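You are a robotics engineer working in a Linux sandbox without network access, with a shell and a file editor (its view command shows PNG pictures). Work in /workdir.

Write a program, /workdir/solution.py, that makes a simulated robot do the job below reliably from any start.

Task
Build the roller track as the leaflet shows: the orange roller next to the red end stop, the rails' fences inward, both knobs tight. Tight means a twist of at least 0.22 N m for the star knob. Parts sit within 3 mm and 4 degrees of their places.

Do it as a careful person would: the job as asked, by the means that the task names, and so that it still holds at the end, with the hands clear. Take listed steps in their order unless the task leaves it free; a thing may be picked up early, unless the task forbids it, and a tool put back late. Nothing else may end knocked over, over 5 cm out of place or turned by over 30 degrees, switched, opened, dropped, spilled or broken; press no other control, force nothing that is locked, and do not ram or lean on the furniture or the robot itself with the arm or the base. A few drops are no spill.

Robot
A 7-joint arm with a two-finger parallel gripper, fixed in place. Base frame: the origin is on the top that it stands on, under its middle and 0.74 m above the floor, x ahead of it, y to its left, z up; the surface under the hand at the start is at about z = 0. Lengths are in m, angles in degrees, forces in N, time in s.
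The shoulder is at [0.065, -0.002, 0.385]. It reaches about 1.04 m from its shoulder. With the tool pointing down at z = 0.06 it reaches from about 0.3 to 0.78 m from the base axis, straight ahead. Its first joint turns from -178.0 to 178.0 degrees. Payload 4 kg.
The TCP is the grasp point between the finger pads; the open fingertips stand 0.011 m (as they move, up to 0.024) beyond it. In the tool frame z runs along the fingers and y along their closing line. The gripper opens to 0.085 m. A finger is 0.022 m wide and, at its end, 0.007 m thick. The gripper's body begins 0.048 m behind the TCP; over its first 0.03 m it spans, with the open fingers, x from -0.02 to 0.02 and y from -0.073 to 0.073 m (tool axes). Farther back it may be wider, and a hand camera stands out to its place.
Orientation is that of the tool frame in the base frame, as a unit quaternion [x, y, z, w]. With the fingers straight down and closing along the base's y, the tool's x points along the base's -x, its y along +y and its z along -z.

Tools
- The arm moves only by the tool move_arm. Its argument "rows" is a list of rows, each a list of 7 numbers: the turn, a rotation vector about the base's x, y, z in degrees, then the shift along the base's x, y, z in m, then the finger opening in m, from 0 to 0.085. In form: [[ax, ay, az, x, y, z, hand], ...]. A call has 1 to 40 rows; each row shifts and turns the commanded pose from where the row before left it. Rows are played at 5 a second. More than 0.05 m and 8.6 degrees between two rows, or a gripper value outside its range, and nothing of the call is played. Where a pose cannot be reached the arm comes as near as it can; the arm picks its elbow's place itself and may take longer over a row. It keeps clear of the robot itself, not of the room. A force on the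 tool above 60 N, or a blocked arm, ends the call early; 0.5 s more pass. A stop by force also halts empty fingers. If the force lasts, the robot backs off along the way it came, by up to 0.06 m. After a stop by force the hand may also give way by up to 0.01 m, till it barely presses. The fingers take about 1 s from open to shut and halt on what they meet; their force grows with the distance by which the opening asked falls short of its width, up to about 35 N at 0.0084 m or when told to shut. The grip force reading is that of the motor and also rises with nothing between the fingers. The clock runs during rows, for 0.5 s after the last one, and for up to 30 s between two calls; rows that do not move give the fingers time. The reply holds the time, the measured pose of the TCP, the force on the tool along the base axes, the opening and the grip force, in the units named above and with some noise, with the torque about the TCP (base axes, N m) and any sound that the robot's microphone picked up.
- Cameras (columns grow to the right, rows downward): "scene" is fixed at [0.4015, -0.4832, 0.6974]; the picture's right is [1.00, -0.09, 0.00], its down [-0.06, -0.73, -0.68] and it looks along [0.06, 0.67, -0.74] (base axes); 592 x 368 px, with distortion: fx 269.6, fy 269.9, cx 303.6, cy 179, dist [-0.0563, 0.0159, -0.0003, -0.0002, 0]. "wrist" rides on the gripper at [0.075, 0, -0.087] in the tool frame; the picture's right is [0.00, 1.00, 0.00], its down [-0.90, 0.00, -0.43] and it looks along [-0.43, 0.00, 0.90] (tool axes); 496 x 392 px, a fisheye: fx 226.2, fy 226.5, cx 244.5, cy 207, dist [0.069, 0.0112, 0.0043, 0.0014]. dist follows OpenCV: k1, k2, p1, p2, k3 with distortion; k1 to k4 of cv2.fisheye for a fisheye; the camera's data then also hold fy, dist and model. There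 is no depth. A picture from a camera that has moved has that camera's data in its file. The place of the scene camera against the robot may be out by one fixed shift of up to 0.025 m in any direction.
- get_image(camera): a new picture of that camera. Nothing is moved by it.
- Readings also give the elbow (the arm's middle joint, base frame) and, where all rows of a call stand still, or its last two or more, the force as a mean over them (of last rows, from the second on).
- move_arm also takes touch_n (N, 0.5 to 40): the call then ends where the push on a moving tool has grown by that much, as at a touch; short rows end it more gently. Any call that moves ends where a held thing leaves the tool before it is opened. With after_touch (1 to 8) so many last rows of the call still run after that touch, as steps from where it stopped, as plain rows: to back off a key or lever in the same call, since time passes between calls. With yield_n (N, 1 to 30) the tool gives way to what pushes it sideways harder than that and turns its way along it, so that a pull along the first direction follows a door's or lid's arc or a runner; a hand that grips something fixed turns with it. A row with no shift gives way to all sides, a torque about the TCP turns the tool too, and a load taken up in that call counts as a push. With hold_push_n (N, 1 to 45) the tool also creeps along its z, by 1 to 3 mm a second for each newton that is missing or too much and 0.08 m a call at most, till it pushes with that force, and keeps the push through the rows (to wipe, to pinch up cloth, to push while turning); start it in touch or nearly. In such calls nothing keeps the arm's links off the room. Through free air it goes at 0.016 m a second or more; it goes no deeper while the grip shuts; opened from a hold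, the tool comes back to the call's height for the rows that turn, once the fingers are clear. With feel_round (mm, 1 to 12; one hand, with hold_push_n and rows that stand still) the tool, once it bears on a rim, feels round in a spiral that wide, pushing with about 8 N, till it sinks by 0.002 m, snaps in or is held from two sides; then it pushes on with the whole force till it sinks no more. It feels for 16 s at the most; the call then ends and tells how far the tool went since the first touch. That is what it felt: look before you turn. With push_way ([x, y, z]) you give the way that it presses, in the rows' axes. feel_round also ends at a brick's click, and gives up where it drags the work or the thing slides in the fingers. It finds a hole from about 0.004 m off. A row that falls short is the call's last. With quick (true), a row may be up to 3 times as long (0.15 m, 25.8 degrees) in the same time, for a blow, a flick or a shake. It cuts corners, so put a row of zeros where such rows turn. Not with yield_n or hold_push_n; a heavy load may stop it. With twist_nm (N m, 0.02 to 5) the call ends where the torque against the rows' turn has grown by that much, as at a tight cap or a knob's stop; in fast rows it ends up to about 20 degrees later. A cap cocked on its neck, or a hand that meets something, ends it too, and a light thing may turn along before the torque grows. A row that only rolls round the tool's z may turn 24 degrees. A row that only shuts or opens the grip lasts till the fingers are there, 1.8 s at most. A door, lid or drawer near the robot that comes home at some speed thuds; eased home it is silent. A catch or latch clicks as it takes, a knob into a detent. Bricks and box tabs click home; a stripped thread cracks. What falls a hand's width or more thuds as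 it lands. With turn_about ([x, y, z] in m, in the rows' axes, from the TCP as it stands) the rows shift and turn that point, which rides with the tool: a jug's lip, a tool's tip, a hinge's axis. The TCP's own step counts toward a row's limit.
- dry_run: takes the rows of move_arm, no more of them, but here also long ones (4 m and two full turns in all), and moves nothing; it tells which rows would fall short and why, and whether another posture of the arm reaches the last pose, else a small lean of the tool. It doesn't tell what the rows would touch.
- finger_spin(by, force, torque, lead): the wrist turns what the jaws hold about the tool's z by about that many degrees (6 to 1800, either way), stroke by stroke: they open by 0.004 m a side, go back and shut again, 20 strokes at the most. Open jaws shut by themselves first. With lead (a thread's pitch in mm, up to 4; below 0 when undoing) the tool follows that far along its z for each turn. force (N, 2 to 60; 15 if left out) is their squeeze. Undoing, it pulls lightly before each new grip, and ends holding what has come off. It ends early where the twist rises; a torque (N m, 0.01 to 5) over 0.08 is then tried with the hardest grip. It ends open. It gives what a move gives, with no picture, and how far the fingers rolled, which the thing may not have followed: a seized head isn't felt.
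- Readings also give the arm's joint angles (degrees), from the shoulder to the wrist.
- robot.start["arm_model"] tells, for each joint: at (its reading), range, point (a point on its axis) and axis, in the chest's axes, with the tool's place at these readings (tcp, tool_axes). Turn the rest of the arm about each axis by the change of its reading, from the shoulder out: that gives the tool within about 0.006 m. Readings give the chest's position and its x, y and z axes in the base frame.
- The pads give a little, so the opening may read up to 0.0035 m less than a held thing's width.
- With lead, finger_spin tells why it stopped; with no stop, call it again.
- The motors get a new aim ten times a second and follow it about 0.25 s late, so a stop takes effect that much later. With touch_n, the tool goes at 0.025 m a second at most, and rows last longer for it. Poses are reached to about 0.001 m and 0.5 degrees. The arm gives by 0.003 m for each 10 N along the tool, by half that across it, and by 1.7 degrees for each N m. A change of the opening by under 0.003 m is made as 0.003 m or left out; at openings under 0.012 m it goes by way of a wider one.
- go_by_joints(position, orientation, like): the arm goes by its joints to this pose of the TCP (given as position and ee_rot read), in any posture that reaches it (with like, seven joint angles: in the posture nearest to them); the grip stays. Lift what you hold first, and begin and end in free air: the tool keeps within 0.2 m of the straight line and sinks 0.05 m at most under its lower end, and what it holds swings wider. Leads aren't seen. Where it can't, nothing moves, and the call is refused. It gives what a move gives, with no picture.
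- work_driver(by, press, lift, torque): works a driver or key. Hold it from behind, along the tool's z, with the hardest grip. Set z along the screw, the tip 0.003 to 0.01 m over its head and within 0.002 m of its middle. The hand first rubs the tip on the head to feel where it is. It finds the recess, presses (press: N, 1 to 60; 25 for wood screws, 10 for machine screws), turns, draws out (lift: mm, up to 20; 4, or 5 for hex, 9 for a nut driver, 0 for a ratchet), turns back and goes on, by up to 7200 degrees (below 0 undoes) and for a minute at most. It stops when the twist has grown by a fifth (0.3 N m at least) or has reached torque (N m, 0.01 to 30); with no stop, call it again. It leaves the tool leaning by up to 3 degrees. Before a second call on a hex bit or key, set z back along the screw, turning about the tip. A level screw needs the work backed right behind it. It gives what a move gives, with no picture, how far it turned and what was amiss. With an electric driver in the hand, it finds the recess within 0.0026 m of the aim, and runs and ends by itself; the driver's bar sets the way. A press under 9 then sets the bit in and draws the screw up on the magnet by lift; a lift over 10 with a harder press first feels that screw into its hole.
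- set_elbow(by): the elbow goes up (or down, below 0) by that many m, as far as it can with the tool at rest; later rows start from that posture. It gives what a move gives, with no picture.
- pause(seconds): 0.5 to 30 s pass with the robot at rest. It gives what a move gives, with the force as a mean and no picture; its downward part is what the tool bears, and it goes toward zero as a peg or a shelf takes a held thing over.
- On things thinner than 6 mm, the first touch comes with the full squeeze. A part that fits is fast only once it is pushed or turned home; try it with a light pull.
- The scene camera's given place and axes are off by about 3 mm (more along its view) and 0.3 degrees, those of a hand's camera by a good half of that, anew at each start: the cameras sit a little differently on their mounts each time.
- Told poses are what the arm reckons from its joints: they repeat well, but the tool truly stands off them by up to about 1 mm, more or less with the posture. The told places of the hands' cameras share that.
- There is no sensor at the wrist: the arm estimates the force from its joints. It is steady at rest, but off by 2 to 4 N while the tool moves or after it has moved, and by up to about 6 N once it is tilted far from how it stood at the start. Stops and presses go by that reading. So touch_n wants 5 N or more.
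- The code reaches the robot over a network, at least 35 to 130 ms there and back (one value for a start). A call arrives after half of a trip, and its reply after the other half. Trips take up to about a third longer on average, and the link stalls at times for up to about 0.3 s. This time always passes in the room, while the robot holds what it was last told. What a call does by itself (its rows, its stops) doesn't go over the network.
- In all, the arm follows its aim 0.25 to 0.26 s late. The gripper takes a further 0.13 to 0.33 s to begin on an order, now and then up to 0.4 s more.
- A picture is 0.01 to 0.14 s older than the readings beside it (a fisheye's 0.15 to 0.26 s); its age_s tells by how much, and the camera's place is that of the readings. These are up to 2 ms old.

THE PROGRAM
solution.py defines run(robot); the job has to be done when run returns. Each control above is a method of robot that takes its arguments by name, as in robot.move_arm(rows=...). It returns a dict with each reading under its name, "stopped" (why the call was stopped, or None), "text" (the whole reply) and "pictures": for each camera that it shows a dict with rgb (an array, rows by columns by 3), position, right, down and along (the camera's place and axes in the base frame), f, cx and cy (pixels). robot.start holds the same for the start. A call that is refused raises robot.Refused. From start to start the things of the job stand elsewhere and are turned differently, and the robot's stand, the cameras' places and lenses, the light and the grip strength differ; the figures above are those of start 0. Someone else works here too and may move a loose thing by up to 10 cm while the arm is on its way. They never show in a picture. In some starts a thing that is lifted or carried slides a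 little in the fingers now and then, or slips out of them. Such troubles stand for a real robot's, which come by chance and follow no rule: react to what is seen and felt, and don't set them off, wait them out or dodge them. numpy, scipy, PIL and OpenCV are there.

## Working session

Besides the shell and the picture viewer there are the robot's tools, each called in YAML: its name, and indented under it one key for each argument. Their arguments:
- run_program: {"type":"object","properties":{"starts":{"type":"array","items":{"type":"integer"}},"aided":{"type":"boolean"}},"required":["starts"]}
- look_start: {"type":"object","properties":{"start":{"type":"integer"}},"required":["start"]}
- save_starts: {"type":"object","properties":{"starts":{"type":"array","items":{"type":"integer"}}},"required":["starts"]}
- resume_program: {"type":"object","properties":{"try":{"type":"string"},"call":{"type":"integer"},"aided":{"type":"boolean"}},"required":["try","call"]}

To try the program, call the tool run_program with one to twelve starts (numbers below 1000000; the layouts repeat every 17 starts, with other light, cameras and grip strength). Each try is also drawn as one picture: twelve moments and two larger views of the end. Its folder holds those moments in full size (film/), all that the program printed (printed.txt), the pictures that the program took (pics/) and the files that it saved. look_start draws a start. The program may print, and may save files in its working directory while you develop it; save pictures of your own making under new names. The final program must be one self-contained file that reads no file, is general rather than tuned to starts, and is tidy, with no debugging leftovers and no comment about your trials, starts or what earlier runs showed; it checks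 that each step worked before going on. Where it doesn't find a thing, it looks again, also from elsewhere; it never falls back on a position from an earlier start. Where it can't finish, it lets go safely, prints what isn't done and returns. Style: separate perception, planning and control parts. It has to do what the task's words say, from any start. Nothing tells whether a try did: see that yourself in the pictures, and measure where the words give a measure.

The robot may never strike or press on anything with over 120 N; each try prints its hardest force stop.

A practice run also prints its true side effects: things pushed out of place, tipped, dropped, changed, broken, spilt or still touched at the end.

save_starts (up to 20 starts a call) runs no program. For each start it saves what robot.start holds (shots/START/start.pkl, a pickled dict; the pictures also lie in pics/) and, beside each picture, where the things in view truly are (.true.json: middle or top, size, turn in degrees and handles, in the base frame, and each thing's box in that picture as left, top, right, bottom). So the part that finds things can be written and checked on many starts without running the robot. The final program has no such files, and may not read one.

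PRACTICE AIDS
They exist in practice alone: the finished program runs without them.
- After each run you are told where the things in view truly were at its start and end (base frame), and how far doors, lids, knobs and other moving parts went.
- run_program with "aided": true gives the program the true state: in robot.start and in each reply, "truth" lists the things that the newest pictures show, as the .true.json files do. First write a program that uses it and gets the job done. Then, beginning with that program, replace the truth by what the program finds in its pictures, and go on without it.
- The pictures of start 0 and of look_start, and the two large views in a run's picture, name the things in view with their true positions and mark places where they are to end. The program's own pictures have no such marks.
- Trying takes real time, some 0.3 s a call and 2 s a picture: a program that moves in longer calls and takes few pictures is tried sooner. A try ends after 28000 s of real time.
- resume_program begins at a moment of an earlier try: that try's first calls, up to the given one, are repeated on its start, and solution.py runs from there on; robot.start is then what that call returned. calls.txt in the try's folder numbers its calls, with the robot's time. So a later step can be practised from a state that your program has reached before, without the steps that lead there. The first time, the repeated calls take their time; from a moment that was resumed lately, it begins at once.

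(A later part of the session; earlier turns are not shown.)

```bash
cd /workdir && ls && ls src dev && wc -l src/*.py && cat src/1_models.py
```

```text
__pycache__
dev
m1.png
m2.png
m3.png
m4.png
old
pics
runs
shots
solution.py
src
start0
dev:
base.py
build.sh
cam.py
drop.py
ed.py
lib.py
logm.py
mem.py
mont.py
p1.py
p2.py
s1.py
s2.py
s3.py
s4.py
strays.pkl
survey_run.py
t1.py
t10.py
t11.py
t12.py
t13.py
t2.py
t20.py
t3.py
t4.py
t5.py
t6.py
t7.py
t8.py
t9.py
tq.sh
trace.py
tt.sh
v1.py
v2.py
v3.py
v4.py
v5.py
v6.py
v7.py
w1.py
w2.py
w3.py
w4.py
w5.py
w6.py
w7.py
w8.py
w9.py
x0.py
x1.py
x2.py

src:
1_models.py
2_perception.py
3_planning.py
4_control.py
5_job.py
  424 src/1_models.py
  426 src/2_perception.py
  226 src/3_planning.py
  226 src/4_control.py
  275 src/5_job.py
 1577 total
"""Builds the roller track: rollers into the frame, rails onto their pins, knobs screwed tight.

Parts of this file: models, perception, planning, control, and the job that ties them together.
Lengths are in m and angles in degrees; a pose is a 4 x 4 matrix.
"""
import copy
import itertools
from collections import Counter, namedtuple
from contextlib import suppress
from functools import lru_cache

import cv2
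import numpy as np
from scipy import ndimage
from scipy.spatial.transform import Rotation

# ======================================================================================
# Models: poses, solids, and the shapes of the parts and of the hand
# ======================================================================================

UP = np.array([0.0, 0.0, 1.0])


def pose(x=0.0, y=0.0, z=0.0, yaw=0.0, pitch=0.0, roll=0.0):
    """A pose that is turned by yaw about z, then by roll about its x, then by pitch about its y."""
    result = np.eye(4)
    result[:3, :3] = Rotation.from_euler("ZXY", [yaw, roll, pitch], degrees=True).as_matrix()
    result[:3, 3] = x, y, z
    return result


def inverse(place):
    result = np.eye(4)
    result[:3, :3] = place[:3, :3].T
    result[:3, 3] = -place[:3, :3].T @ place[:3, 3]
    return result


def transform(place, points):
    return np.asarray(points) @ place[:3, :3].T + place[:3, 3]


def shifted(place, shift):
    result = place.copy()
    result[:3, 3] += shift
    return result


def turned(place, centre, angle, axis=UP):
    """The pose after a turn about the axis through centre."""
    return nudged(np.eye(4), np.r_[centre, angle * axis]) @ shifted(place, -centre)


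def nudged(place, step):
    """The pose after a shift and a turn (a rotation vector), both in its own axes."""
    change = np.eye(4)
    change[:3, :3] = Rotation.from_rotvec(step[3:], degrees=True).as_matrix()
    change[:3, 3] = step[:3]
    return place @ change


def offset(start, end):
    """The step for which nudged(start, step) is end."""
    change = inverse(start) @ end
    return np.r_[change[:3, 3], Rotation.from_matrix(change[:3, :3]).as_rotvec(degrees=True)]


def heading(place):
    return np.degrees(np.arctan2(place[1, 0], place[0, 0]))


def levelled(place):
    return pose(*place[:3, 3], heading(place))


def wrap(angle, period=360.0):
    return (angle + period / 2) % period - period / 2


def unit(vectors):
    return vectors / (np.linalg.norm(vectors, axis=-1, keepdims=True) + 1e-12)


def spread(half, spacing):
    """The middles of the even steps, none longer than spacing, from -half to half."""
    count = max(1, int(np.ceil(2 * half / spacing - 0.05)))
    return (2 * np.arange(count) + 1 - count) * half / count


def beyond(excesses):
    """The distance from a solid (below 0: inside), given how far points are past its faces in each direction."""
    return np.sqrt(sum(np.maximum(excess, 0) ** 2 for excess in excesses)) + np.minimum(np.max(excesses, axis=0), 0)


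class Box:
    """A block. traced tells which of its edges perception follows: "all", "top" or None."""

    def __init__(self, x, y, z, material, side=None, traced=None, place=None):
        low, high = np.sort([x, y, z], axis=1).T
        self.half = (high - low) / 2
        self.place = (np.eye(4) if place is None else place) @ pose(*(low + high) / 2)
        self.material, self.side, self.traced = material, side or material, traced

    def hit(self, eye, rays):
        """How far each ray goes till it enters (inf: it misses), and whether it enters by the top."""
        rays = np.where(np.abs(rays) < 1e-9, 1e-9, rays)
        near = (-np.sign(rays) * self.half - eye) / rays
        far = (np.sign(rays) * self.half - eye) / rays
        enter = near.max(axis=1)
        depth = np.where((enter <= far.min(axis=1)) & (enter > 0), enter, np.inf)
        return depth, (near[:, 2] == enter) & (rays[:, 2] < 0)

    def distance(self, points):
        return beyond([np.abs(points[:, axis]) - self.half[axis] for axis in range(3)])

    def edges(self, eye, spacing):
        """Points on the traced edges, and the edges' directions there."""
        points, directions = [], []
        for axis, first, second in itertools.product(range(3), (-1, 1), (-1, 1)):
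            corner = np.insert([first, second], axis, 0) * self.half
            if self.traced == "all" or corner[2] > 0:
                direction = np.eye(3)[axis]
                points.append(corner + np.outer(spread(self.half[axis], spacing), direction))
                directions.append(np.tile(direction, (len(points[-1]), 1)))
        return np.vstack(points), np.vstack(directions)

    def shell(self, spacing):
        """Points all over the surface."""
        grid = np.meshgrid(*[np.linspace(-h, h, int(np.ceil(2 * h / spacing)) + 1) for h in self.half])
        points = np.stack(grid, axis=-1).reshape(-1, 3)
        return points[(np.abs(points) > self.half - 1e-9).any(axis=1)]


class Rod:
    """A cylinder along the z of its place."""

    def __init__(self, radius, z, material, traced=None, place=None):
        self.radius, self.half = radius, abs(z[1] - z[0]) / 2
        self.place = (np.eye(4) if place is None else place) @ pose(z=(z[0] + z[1]) / 2)
        self.material, self.side, self.traced = material, material, traced

    def rim(self, angles):
        return self.radius * np.stack([np.cos(angles), np.sin(angles), 0 * angles], axis=-1)

    def crossing(self, eye, rays):
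        """Where each ray enters and leaves the cylinder, and whether it enters by an end."""
        along = np.where(np.abs(rays[:, 2]) < 1e-9, 1e-9, rays[:, 2])
        near, far = (-np.sign(along) * self.half - eye[2]) / along, (np.sign(along) * self.half - eye[2]) / along
        square = (rays[:, :2] ** 2).sum(axis=1) + 1e-12
        middle = -(rays[:, :2] @ eye[:2]) / square
        chord = middle ** 2 - (eye[:2] @ eye[:2] - self.radius ** 2) / square
        root = np.sqrt(np.maximum(chord, 0))
        enter, leave = np.maximum(near, middle - root), np.minimum(far, middle + root)
        return np.where((chord > 0) & (enter <= leave) & (enter > 0), enter, np.inf), leave, near == enter

    def hit(self, eye, rays):
        enter, _, by_end = self.crossing(eye, rays)
        return enter, by_end

    def distance(self, points):
        return beyond([np.hypot(points[:, 0], points[:, 1]) - self.radius, np.abs(points[:, 2]) - self.half])

    def grazed(self, eye):
        """The angles round the rim at which sight lines graze the mantle."""
        away = np.hypot(eye[0], eye[1])
        if away <= self.radius:
            return np.zeros(0)
        return np.arctan2(eye[1], eye[0]) + np.array([-1, 1]) * np.arccos(self.radius / away)

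    def edges(self, eye, spacing):
        count = max(12, int(4 * np.pi * self.radius / spacing))
        angles = np.linspace(0, 2 * np.pi, count, endpoint=False)
        rim, tangent = self.rim(angles), unit(self.rim(angles + 1e-3) - self.rim(angles - 1e-3))
        points, directions = [rim + self.half * UP], [tangent]
        if self.traced == "all":
            lines = (self.rim(self.grazed(eye))[:, None] + np.outer(spread(self.half, spacing), UP)).reshape(-1, 3)
            points += [rim - self.half * UP, lines]
            directions += [tangent, np.tile(UP, (len(lines), 1))]
        return np.vstack(points), np.vstack(directions)

    def shell(self, spacing):
        angles = np.linspace(0, 2 * np.pi, max(12, int(2 * np.pi * self.radius / spacing)), endpoint=False)
        levels = np.linspace(-self.half, self.half, int(np.ceil(2 * self.half / spacing)) + 1)
        return (self.rim(angles)[:, None] + np.outer(levels, UP)).reshape(-1, 3)


class Hole(Rod):
    """A hole through a plate: it shows where a sight line passes both of its ends."""

    def hit(self, eye, rays):
        enter, leave, by_end = self.crossing(eye, rays)
        return np.where(by_end & (np.abs(eye[2] + leave * rays[:, 2]) > self.half - 1e-6), enter, np.inf), by_end

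    def edges(self, eye, spacing):
        points, directions = super().edges(eye, spacing)
        to_near_end = (np.sign(eye[2]) * self.half - points[:, 2]) / (eye[2] - points[:, 2])
        return points + (eye - points) * to_near_end[:, None], directions


class Star(Rod):
    """The knob's head: a prism with six lobes, one of them along x."""

    def reach(self, angles):
        return self.radius - KNOB_NOTCH * (0.5 - 0.5 * np.cos(6 * angles)) ** 0.75

    def rim(self, angles):
        return self.reach(angles)[..., None] * np.stack([np.cos(angles), np.sin(angles), 0 * angles], axis=-1)

    def hit(self, eye, rays):
        enter, leave, by_end = self.crossing(eye, rays)
        near = np.isfinite(enter)
        depths = enter[near, None] + (leave - enter)[near, None] * np.linspace(0, 1, 16)
        x, y = (eye[i] + depths * rays[near, i, None] for i in (0, 1))
        enter[near] = np.where(np.hypot(x, y) <= self.reach(np.arctan2(y, x)), depths, np.inf).min(axis=1)
        return enter, by_end

    def grazed(self, eye):
        angles = np.radians(np.arange(360.0))
        rim = self.rim(angles)
        facing = np.cross(self.rim(angles + 1e-3) - rim, eye - rim)[:, 2] > 0
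        return angles[facing != np.roll(facing, 1)]


class Body:
    """A rigid thing: its kind, its solids and its pose in the base frame."""

    def __init__(self, kind, solids, spacing=0.004):
        self.kind, self.solids, self.spacing, self.pose = kind, solids, spacing, np.eye(4)
        points = self.shell(0.1)
        self.bounds = Box(*zip(points.min(axis=0) - 0.002, points.max(axis=0) + 0.002), None)

    def at(self, place):
        moved = copy.copy(self)
        moved.pose = place
        return moved

    @property
    def position(self):
        return self.pose[:3, 3]

    def distance(self, points):
        """How far each point is from the body (below 0: inside); farther points get a lower bound."""
        local = transform(inverse(self.pose), points)
        result = self.bounds.distance(local - self.bounds.place[:3, 3])
        near = result < 0.035
        if near.any():
            local = local[near]
            result[near] = np.min([solid.distance(transform(inverse(solid.place), local)) for solid in self.solids], axis=0)
        return result

    def edges(self, eye):
        """Points on the traced edges as seen from eye, and the edges' directions, in the body's frame."""
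        points, directions = [], []
        for solid in self.solids:
            if solid.traced:
                on_edge, along = solid.edges(transform(inverse(self.pose @ solid.place), eye), self.spacing)
                points.append(transform(solid.place, on_edge))
                directions.append(along @ solid.place[:3, :3].T)
        return np.vstack(points), np.vstack(directions)

    def shell(self, spacing):
        """Points all over the surface, in the body's frame."""
        return np.vstack([transform(solid.place, solid.shell(spacing)) for solid in self.solids])


# The frame's origin is on the bench under its middle; its x points to the red end stop.
BEAM_TOP = 0.046
SLOTS = (-0.120, -0.064, -0.008, 0.048, 0.104)
AXLE_HEIGHT = 0.038
STUD_LINE = 0.102
STUD_TOP = 0.0625
PIN_SPAN = 0.110

# A roller's origin is its middle, and its x is its axis.
ROLLER_RADIUS = 0.015
RACK_TOP = 0.004

# A rail's origin is on its underside at the middle hole; its x runs along it, and its fence is on the -y side.
RAIL_PLATE = 0.003
FENCE_LINE = -0.021
FENCE_TOP = 0.025

# A knob's origin is in the middle of its underside.
KNOB_TOP = 0.038
KNOB_NOTCH = 0.004
KNOB_WIDTH = 0.0325
THREAD_PITCH = 0.00125
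THREAD_LENGTH = 0.0075


def make_frame():
    solids = [Box((0.147, 0.150), (-0.0787, 0.0787), (0.016, 0.0782), "red", traced="all"),
              Box((0.137, 0.150), (-0.079, 0.079), (0.016, 0.020), "red"),
              Box((0.110, 0.140), (-0.094, 0.094), (0, 0.016), "bright", "wood", "top"),
              Box((-0.140, -0.110), (-0.094, 0.094), (0, 0.016), "bright", "wood")]
    borders = [-0.1485] + [slot + sign * 0.0064 for slot in SLOTS for sign in (-1, 1)] + [0.1485]
    for sign in (-1, 1):
        strip = (sign * 0.080, sign * 0.094)
        solids += [Box((-0.150, 0.150), (sign * 0.094, sign * 0.1178), (0, BEAM_TOP), "bright", "wood", "top"),
                   Box((borders[0], borders[-1]), strip, (0.018, 0.034), "black"),
                   Rod(0.004, (BEAM_TOP, STUD_TOP), "steel", place=pose(y=sign * STUD_LINE))]
        solids += [Box(borders[i:i + 2], strip, (0.034, BEAM_TOP), "dark", "black", "top") for i in range(0, 12, 2)]
        solids += [Rod(0.0025, (BEAM_TOP, 0.053), "steel", place=pose(x, sign * STUD_LINE)) for x in (-PIN_SPAN, PIN_SPAN)]
    return Body("frame", solids, 0.005)


def make_track(parts):
    """The frame with parts that are posed in its axes.

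    A rail hides a beam and its slots, so its own edges and those of the stud, the pins and the rollers are followed instead.
    """
    covered = [np.sign(part.position[1]) for part in parts if part.kind == "rail"]
    solids = []
    for body in [FRAME] + parts:
        for solid in map(copy.copy, body.solids):
            solid.place = body.pose @ solid.place
            if body is FRAME and np.sign(solid.place[1, 3]) in covered:
                solid.traced = "all" if solid.material == "steel" else None
            elif body is not FRAME and (not covered or body.kind == "knob" or solid.material == "steel"):
                solid.traced = None
            solids.append(solid)
    return Body("frame", solids, FRAME.spacing)


def make_roller(material):
    along = pose(pitch=90)
    solids = [Rod(ROLLER_RADIUS, (-0.075, 0.075), material, "all", along)]
    for sign in (-1, 1):
        solids += [Rod(0.0146, (sign * 0.075, sign * 0.0779), "dark", "all", along),
                   Rod(0.004, (sign * 0.0779, sign * 0.091), "steel", "all", along)]
    return Body(material + " roller", solids)


def make_rack():
    """The piece of the dark rack under and beside one roller, in that roller's frame."""
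    return Body("rack", [Box((-0.057, 0.057), (-0.07, 0.07), (-ROLLER_RADIUS - RACK_TOP, -ROLLER_RADIUS), "unknown")])


def make_rail():
    solids = [Box((-0.14, 0.14), (-0.0225, 0.015), (0, RAIL_PLATE), "yellow", traced="all"),
              Box((-0.14, 0.14), (-0.0225, -0.0196), (0, FENCE_TOP), "yellow", traced="all")]
    solids += [Hole(radius, (-1e-5, RAIL_PLATE + 1e-5), "hole", "all", pose(x))
               for x, radius in ((-PIN_SPAN, 0.003), (0, 0.0045), (PIN_SPAN, 0.003))]
    return Body("rail", solids)


def make_knob():
    return Body("knob", [Star(0.0187, (0.0258, KNOB_TOP), "dark", "all"),
                         Rod(0.0088, (0.002, 0.0258), "dark", "all"),
                         Rod(0.012, (0, 0.002), "steel")], 0.003)


def make_leaflet():
    """Its origin is under the middle of the board's lower edge, and the board leans back toward x."""
    board = Box((0, 0.004), (-0.21, 0.21), (0, 0.297), "bright", traced="all", place=pose(z=0.007, pitch=30))
    return Body("leaflet", [board, Box((0.02, 0.19), (-0.2, 0.2), (0, 0.005), "wood")], 0.01)


def make_stand():
    """The robot's own stand and lowest links."""
    return Body("stand", [Box((-0.09, 0.12), (-0.13, 0.215), (0.067, 0.1), "dark"),
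                          Rod(0.1, (0, 0.067), "dark"),
                          Rod(0.05, (0.1, 0.44), "bright", place=pose(0.06)),
                          Rod(0.03, (0.1, 1.0), "dark", place=pose(-0.06, 0.17))])


WIDE_OPEN = 0.085


def fingertip(opening):
    """How far the fingertips stand beyond the TCP; they swing on links 0.0575 long."""
    return np.sqrt(0.0575 ** 2 - (opening / 2 - 0.0057) ** 2) - 0.033


def link(start, end, half_width, half_thickness):
    """A bar of the hand between two points given as (y, z) in the tool frame."""
    dy, dz = np.subtract(end, start)
    return Box((-half_width, half_width), (-half_thickness, half_thickness),
               (-0.7 * half_thickness, np.hypot(dy, dz) + 0.7 * half_thickness), "unknown",
               place=pose(0, *start, roll=np.degrees(np.arctan2(-dy, dz))))


@lru_cache(maxsize=64)
def make_hand(opening):
    """The gripper with its cameras and the wrist, in the tool frame."""
    pad, tip = opening / 2, fingertip(opening)
    solids = [Box((-0.02, 0.02), (-0.038, 0.038), (-0.078, -0.052), "unknown"),
              Rod(0.038, (-0.15, -0.075), "unknown"),
              Rod(0.045, (-0.33, -0.15), "unknown"),
              Box((-0.015, 0.015), (-0.015, 0.015), (-0.032, -0.001), "unknown", place=pose(0.075, 0, -0.087, pitch=-25.5)),
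              Box((0.03, 0.085), (-0.047, 0.047), (-0.19, -0.13), "unknown"),
              Box((-0.058, -0.035), (-0.022, 0.022), (-0.135, -0.085), "unknown")]
    for sign in (-1, 1):
        knuckle, elbow = (sign * (pad + 0.0075), tip - 0.0445), (sign * (pad + 0.0255), tip - 0.051)
        solids += [Box((-0.011, 0.011), (sign * pad, sign * (pad + 0.007)), (tip - 0.0375, tip), "unknown"),
                   link((sign * (pad + 0.007), tip - 0.019), (sign * (pad + 0.013), tip - 0.044), 0.008, 0.005),
                   link(knuckle, elbow, 0.008, 0.0065),
                   link(knuckle, (sign * 0.0132, -0.0775), 0.0195, 0.006),
                   link(elbow, (sign * (0.055 + 0.17 * pad), -0.065 - 0.5 * pad), 0.0135, 0.006)]
    return Body("hand", solids)


class Pad(Box):
    """A finger's pad. Only its edges at the tip and its inner rear edge stand out against the bench."""

    def edges(self, eye, spacing):
        points, directions = super().edges(eye, spacing)
        inner = points[:, 1] * self.place[1, 3] < 0
        rear = inner & (points[:, 0] < 0) & (directions[:, 2] > 0)
        square = (np.abs(points[:, 0]) < self.half[0] - 0.003) | (points[:, 2] < self.half[2] - 0.003) | (directions[:, 1] > 0)
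        keep = ((points[:, 2] == self.half[2]) | rear) & square
        return points[keep], directions[keep]


def make_fingers(opening):
    """The two finger pads alone, for finding where the hand camera truly sits."""
    pad, tip = opening / 2, fingertip(opening) - 0.0007
    return Body("fingers", [Pad((-0.0101, 0.0093), (sign * pad, sign * (pad + 0.007)), (tip - 0.0375, tip), "dark", traced="all")
                            for sign in (-1, 1)], 0.001)


FRAME, RAIL, KNOB, LEAFLET, STAND = make_frame(), make_rail(), make_knob(), make_leaflet(), make_stand()
STEEL_ROLLER, ORANGE_ROLLER, RACK = make_roller("steel"), make_roller("orange"), make_rack()
```

```bash
cd /workdir && cat src/2_perception.py
```

```text
# ======================================================================================
# Perception: pictures, fitting a model's edges to them, and searching the bench
# ======================================================================================

WOOD = np.array([0.86, 0.78, 0.66])

# Three cues, each a mix of red, green and blue: lightness, warmth and redness. Bare wood has neither of the last two.
LIGHT, WARM, RED = range(3)
CUE_MIX = np.array([[0.3, 0.5, 0.2], [0.5, 0.5, -1.24], [1.0, -1.1, 0.0]])

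# The materials by rank, each with its rough colour and the cue that tells it from those further down.
MATERIALS = {
    "unknown": ((0.15, 0.15, 0.15), LIGHT),
    "yellow": ((0.85, 0.72, 0.24), WARM),
    "red": ((0.62, 0.17, 0.15), RED),
    "orange": ((0.88, 0.52, 0.22), WARM),
    "black": ((0.17, 0.17, 0.17), LIGHT),
    "dark": ((0.32, 0.32, 0.32), LIGHT),
    "steel": ((0.58, 0.57, 0.56), LIGHT),
    "hole": ((0.45, 0.40, 0.34), LIGHT),
    "bright": ((0.85, 0.85, 0.85), WARM),
    "wood": (WOOD, LIGHT),
}
RANK = {name: rank for rank, name in enumerate(MATERIALS)}
MATERIAL_CUE = np.array([cue for _, cue in MATERIALS.values()])
MATERIAL_LEVELS = np.array([colour for colour, _ in MATERIALS.values()]) @ CUE_MIX.T

Fit = namedtuple("Fit", "body support seen")
Mount = namedtuple("Mount", "told error")  # the camera's told pose in the tool frame, and how far off that it truly is


def cast(bodies, eye, rays):
    """The depth and the material that each ray meets first; wood where it meets no body."""
    depth, material = np.full(len(rays), np.inf), np.full(len(rays), RANK["wood"])
    for body in bodies:
        to_middle = transform(body.pose, body.bounds.place[:3, 3]) - eye
        near = np.flatnonzero(to_middle @ to_middle - (rays @ to_middle) ** 2 < body.bounds.half @ body.bounds.half)
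        for solid in body.solids if len(near) else ():
            place = body.pose @ solid.place
            enter, by_top = solid.hit(transform(inverse(place), eye), rays[near] @ place[:3, :3])
            nearer = enter < depth[near]
            depth[near[nearer]] = enter[nearer]
            material[near[nearer]] = np.where(by_top[nearer], RANK[solid.material], RANK[solid.side])
    return depth, material


def camera_pose(picture):
    """The camera's pose as it is told: x to the picture's right, y down it, z along the view."""
    result = pose(*picture["position"])
    result[:3, :3] = Rotation.from_matrix([picture["right"], picture["down"], picture["along"]]).as_matrix().T
    return result


class View:
    """A picture of the hand's fisheye camera, with its colours balanced on the bench's wood."""

    FIELD = 1.12  # radians from the axis, up to which the picture is used

    def __init__(self, picture, opening, mount):
        told = camera_pose(picture)
        self.tool, self.opening = told @ inverse(mount.told), opening
        self.eye, self.axes = told[:3, 3] + self.tool[:3, :3] @ mount.error, told[:3, :3].T
        self.focal = np.array([picture["f"], picture.get("fy", picture["f"])])
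        self.centre = np.array([picture["cx"], picture["cy"]])
        self.lens = np.r_[np.asarray(picture["dist"])[3::-1], 1.0]
        self.size = np.array(picture["rgb"].shape[1::-1])
        self.hand = make_hand(round(opening, 3)).at(self.tool)
        self.colours = self.balance(picture["rgb"].astype(float)).astype(np.float32)
        self.cues = (self.colours @ CUE_MIX.T).astype(np.float32)

    @staticmethod
    def balance(rgb):
        pixels = rgb[::3, ::3].reshape(-1, 3)
        saturation = 1 - pixels[:, 2] / (pixels[:, 0] + 1)
        woody = pixels[(saturation > 0.1) & (saturation < 0.42) & (pixels[:, 1] > 90) & (pixels[:, 0] >= pixels[:, 1])]
        return rgb * (WOOD / np.median(woody, axis=0) if len(woody) > 200 else 1 / 255)

    def project(self, points):
        """The pixels of points in the base frame, and whether each is inside the picture."""
        local = (points - self.eye) @ self.axes.T
        angle = np.arctan2(np.hypot(local[..., 0], local[..., 1]), local[..., 2])
        pixels = self.centre + self.focal * unit(local[..., :2]) * (angle * np.polyval(self.lens, angle ** 2))[..., None]
        return pixels, (angle < self.FIELD) & ((pixels > 3) & (pixels < self.size - 4)).all(axis=-1)

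    def rays(self, pixels):
        flat = (pixels - self.centre) / self.focal
        angle = bent = np.linalg.norm(flat, axis=-1, keepdims=True)
        for _ in range(12):
            angle = bent / np.polyval(self.lens, angle ** 2)
        return np.concatenate([unit(flat) * np.sin(angle), np.cos(angle)], axis=-1) @ self.axes

    def sample(self, image, pixels):
        x, y = pixels[..., 0].astype(np.float32), pixels[..., 1].astype(np.float32)
        return cv2.remap(image, x, y, cv2.INTER_LINEAR, borderMode=cv2.BORDER_REPLICATE)


class Probes:
    """Short lines across a body's visible edges in one view, and how much the picture steps along each."""

    STEP = 0.5

    def __init__(self, view, body, others, reach):
        local, directions = body.edges(view.eye)
        points, directions = transform(body.pose, local), directions @ body.pose[:3, :3].T
        pixels, inside = view.project(points)
        along = view.project(points + 1e-4 * directions)[0] - pixels
        across = unit(along[:, ::-1] * [1, -1])
        distance = np.linalg.norm(points - view.eye, axis=1)
        inside &= np.linalg.norm(along, axis=1) > 0.25e-4 * view.focal[0] / distance

        bodies = [body] + list(others) + ([] if body.kind == "fingers" else [view.hand])
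        flanks = [pixels + side * across for side in (0.9, -0.9, 3.5, -3.5)]
        depth, material = (found.reshape(4, -1) for found in cast(bodies, view.eye, view.rays(np.vstack(flanks))))
        cue = MATERIAL_CUE[material[:2].min(axis=0)]
        contrast = MATERIAL_LEVELS[material[0], cue] - MATERIAL_LEVELS[material[1], cue]
        exposed = cast(bodies, view.eye, unit(points - view.eye))[0] > distance - 0.0006
        keep = inside & exposed & (np.abs(contrast) > 0.1) & (material != RANK["unknown"]).all(axis=0)

        self.index, self.local, self.pixels, self.across = np.flatnonzero(keep), local[keep], pixels[keep], across[keep]
        self.shifts = np.arange(-reach, reach + 0.1, self.STEP)
        self.steps = self.read(view, cue[keep], contrast[keep])
        self.levers = np.stack([((view.project(transform(nudged(body.pose, step), self.local))[0] - self.pixels)
                                 * self.across).sum(axis=1) / step.sum()
                                for step in np.diag([1e-5] * 3 + [1e-3] * 3)], axis=1)

    def read(self, view, cue, contrast):
        """The step in each probe's cue over two pixels, as a share of the contrast that is expected there."""
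        if not len(cue):
            return np.zeros((0, len(self.shifts)))
        shifts = np.arange(self.shifts[0] - 1, self.shifts[-1] + 1.1, self.STEP)
        line = self.pixels[:, None] + shifts[:, None] * self.across[:, None]
        beside = 0.8 * self.across[:, None, ::-1] * [1, -1]
        levels = sum(view.sample(view.cues, line + side * beside) for side in (-1, 0, 1))[np.arange(len(cue)), :, cue] / 3
        return (levels[:, 4:] - levels[:, :-4]) / contrast[:, None]

    def peaks(self):
        """How far along each probe its edge lies, and whether there is one."""
        steps = self.steps
        crest = (steps[:, 1:-1] >= steps[:, :-2]) & (steps[:, 1:-1] > steps[:, 2:])
        merit = crest * steps[:, 1:-1] * (1 - 0.6 * (self.shifts[1:-1] / self.shifts[-1]) ** 2)
        best, rows = merit.argmax(axis=1) + 1, np.arange(len(steps))
        before, top, after = (steps[rows, best + i] for i in (-1, 0, 1))
        between = 0.5 * (before - after) / np.minimum(before - 2 * top + after, -1e-6)
        return self.shifts[best] + self.STEP * np.clip(between, -0.5, 0.5), crest[rows, best - 1] & (top > 0.18)


def coarse_step(probes, slack):
    """Tries steps on a grid over the three freest ways to move, and returns the one that lays most edges right."""
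    levers, steps = np.vstack([p.levers for p in probes]), np.vstack([p.steps for p in probes])
    some = slice(None, None, 1 + len(levers) // 300)
    levers, steps = levers[some], np.pad(np.clip(steps[some], 0, 0.5), ((0, 0), (1, 1)))
    steps = ndimage.maximum_filter1d(steps, 3, axis=1)
    reach = probes[0].shifts[-1]
    pixels_per_unit = np.percentile(np.abs(levers), 90, axis=0) + 1e-9
    spans = np.minimum(2.5 * slack * pixels_per_unit, reach)
    free = np.argsort(-spans)[:3]
    ranges = [np.linspace(-span, span, 2 * int(span / 1.2) + 1) / scale if way in free and span > 1.2 else [0.0]
              for way, (span, scale) in enumerate(zip(spans, pixels_per_unit))]
    trials = np.stack(np.meshgrid(*ranges), axis=-1).reshape(-1, 6)
    columns = np.clip(np.rint((trials @ levers.T + reach) / Probes.STEP) + 1, 0, steps.shape[1] - 1).astype(int)
    merit = steps[np.arange(len(levers)), columns].mean(axis=1) - 0.002 * ((trials / slack) ** 2).sum(axis=1)
    return trials[merit.argmax()]


def fit(body, views, others, slack, reach=10):
    """Moves the body, within about slack of its pose, till its edges lie on those in the views.

    slack holds three shifts and three turns in the body's axes; reach is how many pixels off it may be.
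    The result's support is the share of the edges in sight that were found, and seen is their number.
    """
    slack, guess = np.asarray(slack, float), body.pose
    support, seen = 0.0, 0
    for stage, stage_reach in enumerate((reach, 3.0, 2.0, 2.0)):
        probes = [Probes(view, body, others, stage_reach) for view in views]
        levers = np.vstack([p.levers for p in probes])
        seen = len(levers)
        if seen < 12:
            return Fit(body, 0.0, seen)
        if stage == 0:
            body = body.at(nudged(body.pose, coarse_step(probes, slack)))
            continue
        misses, found = (np.concatenate(column) for column in zip(*[p.peaks() for p in probes]))
        step, drift = np.zeros(6), offset(guess, body.pose)
        for _ in range(6):
            weights = found / (1 + ((misses - levers @ step) / (0.25 * stage_reach)) ** 2)
            normal = (levers.T * weights) @ levers + np.diag(slack ** -2.0)
            step = np.linalg.solve(normal, (levers.T * weights) @ misses - drift / slack ** 2)
        body = body.at(nudged(body.pose, step))
        support = np.mean(found & (np.abs(misses - levers @ step) < 0.8))
    return Fit(body, support, seen)


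def best_of(fits):
    return max(fits, key=lambda result: result.support)


def calibrate(shots):
    """Finds the hand camera's mount from (picture, told tool pose) pairs that show the open fingers."""
    mounts = [inverse(tool) @ camera_pose(picture) for picture, tool in shots]
    told = nudged(mounts[0], np.mean([offset(mounts[0], mount) for mount in mounts], axis=0))
    errors = []
    for picture, _ in shots:
        view = View(picture, WIDE_OPEN, Mount(told, np.zeros(3)))
        found = fit(make_fingers(WIDE_OPEN).at(view.tool), [view], [], [0.002] * 3 + [0.01] * 3, reach=12)
        if found.support > 0.75:
            errors.append(offset(found.body.pose, view.tool)[:3])
    return Mount(told, np.median(errors, axis=0) if errors else np.zeros(3))


def ramp(values, start, end):
    return np.clip((values - start) / (end - start), 0, 1)


def tones(view):
    """For each pixel, how well (0 to 255) it passes for each of the tones that the patterns are made of."""
    red, green, blue = np.moveaxis(cv2.GaussianBlur(view.colours, (0, 0), 0.6) + 0.02, -1, 0)
    light = view.cues[..., LIGHT]
    grey, greyish = ramp(red / blue, 1.19, 1.10), ramp(red / blue, 1.26, 1.16)
    yellow = ramp(blue / green, 0.70, 0.60) * ramp(red / green, 1.52, 1.40)
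    orange = ramp(blue / green, 0.80, 0.68) * ramp(red / green, 1.22, 1.32) * ramp(red / green, 2.4, 2.1)
    crimson = ramp(red / green, 1.6, 1.9) * ramp(blue / green, 0.60, 0.72)
    plain = 1 - np.maximum.reduce([yellow, orange, crimson])
    dark = ramp(light, 0.58, 0.45) * plain
    bare, slate = (1 - grey) * plain * (1 - dark), grey * ramp(light, 0.70, 0.58)
    maps = {"dark": dark, "pale": 1 - dark, "metal": grey * ramp(light, 0.35, 0.55), "yellow": yellow, "orange": orange,
            "red": cv2.dilate(crimson, np.ones((3, 3))), "bare": bare, "covered": np.maximum(1 - bare, greyish),
            "dull": plain, "trim": np.maximum(dark, yellow), "slate": slate, "not slate": 1 - slate,
            "inky": np.maximum(slate, ramp(light, 0.40, 0.28) * plain),
            "paper": greyish * ramp(light, 0.55, 0.7), "ground": np.maximum(bare, ramp(light, 0.62, 0.42))}
    return {tone: np.rint(255 * share).astype(np.uint8) for tone, share in maps.items()}


def spots(xs, ys):
    return np.array(list(itertools.product(xs, ys)))


def ring(radius, count):
    angles = np.linspace(0, 2 * np.pi, count, endpoint=False)
    return radius * np.stack([np.cos(angles), np.sin(angles)], axis=1)


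# How each thing looks from above: groups of points, each with its tone and its height. The search starts from every
# place that has the first group's tone. Then come the turn after which the look repeats, and the least score.
Pattern = namedtuple("Pattern", "groups period least")


def roller_pattern(tone):
    return Pattern([(tone, 0.025, spots([-0.05, 0.0, 0.05], [0.0])),
                    ("bare", 0.02, spots([-0.092, 0.092], [-0.013, 0.013])),
                    (tone, 0.025, spots(spread(0.075, 0.015), [-0.005, 0.005])),
                    ("ground", 0.02, spots(spread(0.075, 0.025), [-0.021, 0.021]))], 180, 0.45)


PATTERNS = {
    "frame": Pattern([("red", 0.05, spots([0.148], spread(0.075, 0.03))),
                      ("trim", BEAM_TOP, spots(spread(0.14, 0.03), [-0.085, 0.085])),
                      ("pale", BEAM_TOP, spots(spread(0.14, 0.03), [-0.102, 0.102])),
                      ("pale", BEAM_TOP, spots([-0.162, 0.162], [-0.087, 0.087]))], 360, 0.25),
    "leaflet": Pattern([("covered", 0.007, spots([0.006], [-0.2, 0.0, 0.2])),
                        ("bare", 0.007, spots([-0.007], [-0.19, -0.1, 0.0, 0.1, 0.19])),
                        ("bare", 0.007, spots([0.002], [-0.226, 0.226])),
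                        ("bare", 0.007, spots([0.02, 0.04, 0.06], [-0.25])),
                        ("bare", 0.007, spots([0.02, 0.04, 0.06], [0.25])),
                        ("covered", 0.007, spots([0.006, 0.02], spread(0.2, 0.04))),
                        ("paper", 0.007, spots([0.01], spread(0.2, 0.04)))], 360, 0.15),
    "steel roller": roller_pattern("metal"),
    "orange roller": roller_pattern("orange"),
    "rail": Pattern([("yellow", 0.008, spots([-0.125, 0.0, 0.125], [0.0])),
                     ("yellow", 0.008, spots(spread(0.135, 0.03), [-0.012, 0.012])),
                     ("dull", 0.008, spots([-0.155, 0.155], [-0.01, 0.01]))], 180, 0.6),
    "knob": Pattern([("slate", KNOB_TOP, ring(0.006, 3)), ("not slate", KNOB_TOP, ring(0.026, 12)),
                     ("slate", KNOB_TOP, ring(0.012, 8)), ("not slate", KNOB_TOP, ring(0.034, 12))], 1, 0.35),
}


class Mosaic:
    """The bench from above, pieced together from the nearest of some views."""

    CELL = 0.0025

    def __init__(self, views):
        self.views, self.levels = views, {}
        eyes = np.array([view.eye for view in views])
        margin = 1.2 * eyes[:, 2].max()
        self.corner = eyes[:, :2].min(axis=0) - margin
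        self.shape = np.ceil((eyes[:, :2].max(axis=0) + margin - self.corner) / self.CELL).astype(int)
        self.tones = [tones(view) for view in views]
        self.hidden = [self.hidden_pixels(view) for view in views]

    @staticmethod
    def hidden_pixels(view):
        width, height = view.size
        pixels = np.stack(np.meshgrid(np.arange(1.5, width, 4), np.arange(1.5, height, 4)), axis=-1)
        depth = cast([view.hand, STAND], view.eye, view.rays(pixels.reshape(-1, 2)))[0]
        coarse = cv2.dilate(np.isfinite(depth).reshape(pixels.shape[:2]).astype(np.uint8), np.ones((3, 3)))
        return cv2.resize(coarse, (int(width), int(height)), interpolation=cv2.INTER_NEAREST)

    def level(self, height):
        """For each cell at that height, the view that shows it best (-1: none) and its pixel there."""
        if height not in self.levels:
            source, nearest = np.full(self.shape, -1, np.int8), np.full(self.shape, np.inf)
            pixels = np.zeros((*self.shape, 2), np.float32)
            for index, view in enumerate(self.views):
                low, high = np.clip((view.eye[:2] + [[-1.5], [1.5]] * view.eye[2:] - self.corner) / self.CELL, 0, self.shape).astype(int)
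                patch = tuple(map(slice, low, high))
                cells = np.moveaxis(np.mgrid[patch], 0, -1) * self.CELL + self.corner
                points = np.dstack([cells, np.full(high - low, height)])
                found, inside = view.project(points)
                distance = np.linalg.norm(points - view.eye, axis=-1)
                better = inside & (view.sample(self.hidden[index], found) == 0) & (distance < nearest[patch])
                source[patch][better], pixels[patch][better], nearest[patch][better] = index, found[better], distance[better]
            self.levels[height] = source, pixels
        return self.levels[height]

    def layer(self, tone, height):
        """That tone's map at that height; nan where no view shows the place."""
        source, pixels = self.level(height)
        layer = np.full(self.shape, np.nan, np.float32)
        for index, view in enumerate(self.views):
            layer[source == index] = view.sample(self.tones[index][tone], pixels)[source == index] / 255
        layer[[0, -1]] = layer[:, [0, -1]] = np.nan
        return layer

    def in_the_open(self, cells, height, bodies):
        """Those of the cells that the bodies neither fill nor hide."""
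        points = np.c_[cells * self.CELL + self.corner, np.full(len(cells), height)]
        source, free = self.level(height)[0][tuple(cells.T)], np.ones(len(cells), bool)
        for index, view in enumerate(self.views):
            sight = points[source == index] - view.eye
            free[source == index] = cast(bodies, view.eye, unit(sight))[0] > np.linalg.norm(sight, axis=1) + 0.012
        return cells[free]

    def matches(self, pattern, count, others):
        """The poses on the bench at which the pattern fits best, the best first."""
        layers = [self.layer(tone, height) for tone, height, _ in pattern.groups]
        seeds = self.in_the_open(2 * np.argwhere(layers[0][::2, ::2] > 0.5), pattern.groups[0][1], others)
        anchor = pattern.groups[0][2].mean(axis=0)
        found = []
        for yaw in np.arange(0, pattern.period, 2.0):
            turn = pose(yaw=yaw)[:2, :2]
            cells, score = seeds, np.ones(len(seeds))
            for layer, (_, _, points) in zip(layers, pattern.groups):
                where = np.clip(cells[:, None] + np.rint((points - anchor) @ turn.T / self.CELL).astype(int), 0, self.shape - 1)
                score = score * np.nan_to_num(layer[where[..., 0], where[..., 1]], nan=0.7).mean(axis=1)
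                cells, score = cells[score > pattern.least], score[score > pattern.least]
            found.append(np.c_[cells * self.CELL + self.corner - turn @ anchor, np.full(len(cells), yaw), score])
        found, best = np.vstack(found), []
        while len(found) and len(best) < count:
            x, y, yaw, _ = found[found[:, 3].argmax()]
            best.append(pose(x, y, 0, yaw))
            found = found[np.hypot(found[:, 0] - x, found[:, 1] - y) > 0.025]
        return best


MODELS = {body.kind: body for body in (FRAME, LEAFLET, ORANGE_ROLLER, RAIL, KNOB, STEEL_ROLLER)}

# For each kind: the ways in which it may lie on a pose that its pattern gave; how unsure a rough pose of it is, how far
# it may have slid in the fingers, and how far it may have settled when let go; the least support that counts as seen.
Looks = namedtuple("Looks", "lies rough slid settled least")
ROLLER_LOOKS = Looks([pose(z=0.018)], [0.005, 0.005, 0.002, 0.01, 0.3, 3], [0.005, 0.0004, 0.003, 0.01, 3, 0.4],
                     [0.002, 0.002, 0.002, 0.01, 0.7, 1], 0.42)
LOOKS = {
    "frame": Looks([pose()], [0.006, 0.006, 0.001, 0.1, 0.1, 2], None, [0.003, 0.003, 0.0007, 0.15, 0.15, 0.6], 0.5),
    "leaflet": Looks([pose()], [0.005, 0.008, 0.001, 0.1, 0.1, 1.5], None, None, 0.45),
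    "steel roller": ROLLER_LOOKS,
    "orange roller": ROLLER_LOOKS,
    "rail": Looks([pose(yaw=yaw) @ pose(y=0.004) for yaw in (0, 180)], [0.006, 0.006, 0.0007, 0.1, 0.1, 2],
                  [0.005, 0.0004, 0.003, 0.5, 3, 0.4], [0.002, 0.002, 0.002, 0.5, 0.7, 1], 0.65),
    "knob": Looks([pose(yaw=yaw) for yaw in (0, 20, 40)], [0.004, 0.004, 0.0007, 0.1, 0.1, 8],
                  [0.002, 0.0004, 0.002, 0.5, 2, 1], None, 0.7),
}
HELD_SUPPORT, TRACKED_SUPPORT = 0.5, 0.3  # the same for a part in the fingers, and for the frame where it is known to be


def overlap(body, others):
    """Whether the body reaches into one of the others, or shares much of its surface with it."""
    points = transform(body.pose, body.shell(0.01))
    return any(gaps.min() < -0.004 or np.mean(gaps < 0.002) > 0.3 for gaps in (other.distance(points) for other in others))


def share_in_sight(view, body, others):
    points = transform(body.pose, body.shell(0.04))[::3]
    sight = points - view.eye
    free = cast([view.hand] + list(others), view.eye, unit(sight))[0] > np.linalg.norm(sight, axis=1)
    return np.mean(view.project(points)[1] & free)


def clearest(views, body, others):
    return max(views, key=lambda view: share_in_sight(view, body, others) ** 2 / np.linalg.norm(body.position - view.eye))


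def refit(body, view, others, reach=10):
    """Fits a body that is roughly known, and that rests on something, to one view."""
    rack = [RACK.at(body.pose)] if "roller" in body.kind and body.position[2] < 0.025 else []
    return fit(body, [view], list(others) + rack, LOOKS[body.kind].rough, reach)


def fit_held(part, view, others):
    """Fits a part in the fingers. It is taken to have slid only where that lays clearly more of its edges right."""
    slack = np.array(LOOKS[part.kind].slid)
    firm = fit(part, [view], others, np.minimum(slack, [0.001, 0.0004, 0.0006, 0.4, 0.3, 0.4]), reach=4)
    slid = fit(part, [view], others, slack, reach=16)
    if max(firm.support, slid.support) < HELD_SUPPORT + 0.15:
        pivoted = [part.at(turned(part.pose, view.tool[:3, 3], angle, view.tool[:3, 1])) for angle in (-14, -7, 7, 14)]
        slid = best_of([slid] + [fit(guess, [view], others, slack, reach=16) for guess in pivoted])
    return slid if slid.support > firm.support + 0.06 else firm


def search(mosaic, model, count, others):
    """Up to count things like the model that the mosaic's views show, apart from the other bodies."""
    kind, sure, doubtful = model.kind, [], []
    for place in mosaic.matches(PATTERNS[kind], count + 8, others):
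        known, guesses = list(others) + sure, [model.at(place @ lie) for lie in LOOKS[kind].lies]
        if len(sure) < count and not overlap(guesses[0], known):
            view = clearest(mosaic.views, guesses[0], known)
            best = best_of(refit(guess, view, known) for guess in guesses)
            if best.support > 0.85 and not overlap(best.body, known):
                sure.append(best.body)
            elif best.support > LOOKS[kind].least:
                doubtful.append(best)
    for result in sorted(doubtful, key=lambda result: -result.support):
        if len(sure) < count and not overlap(result.body, list(others) + sure):
            sure.append(result.body)
    return sure
```

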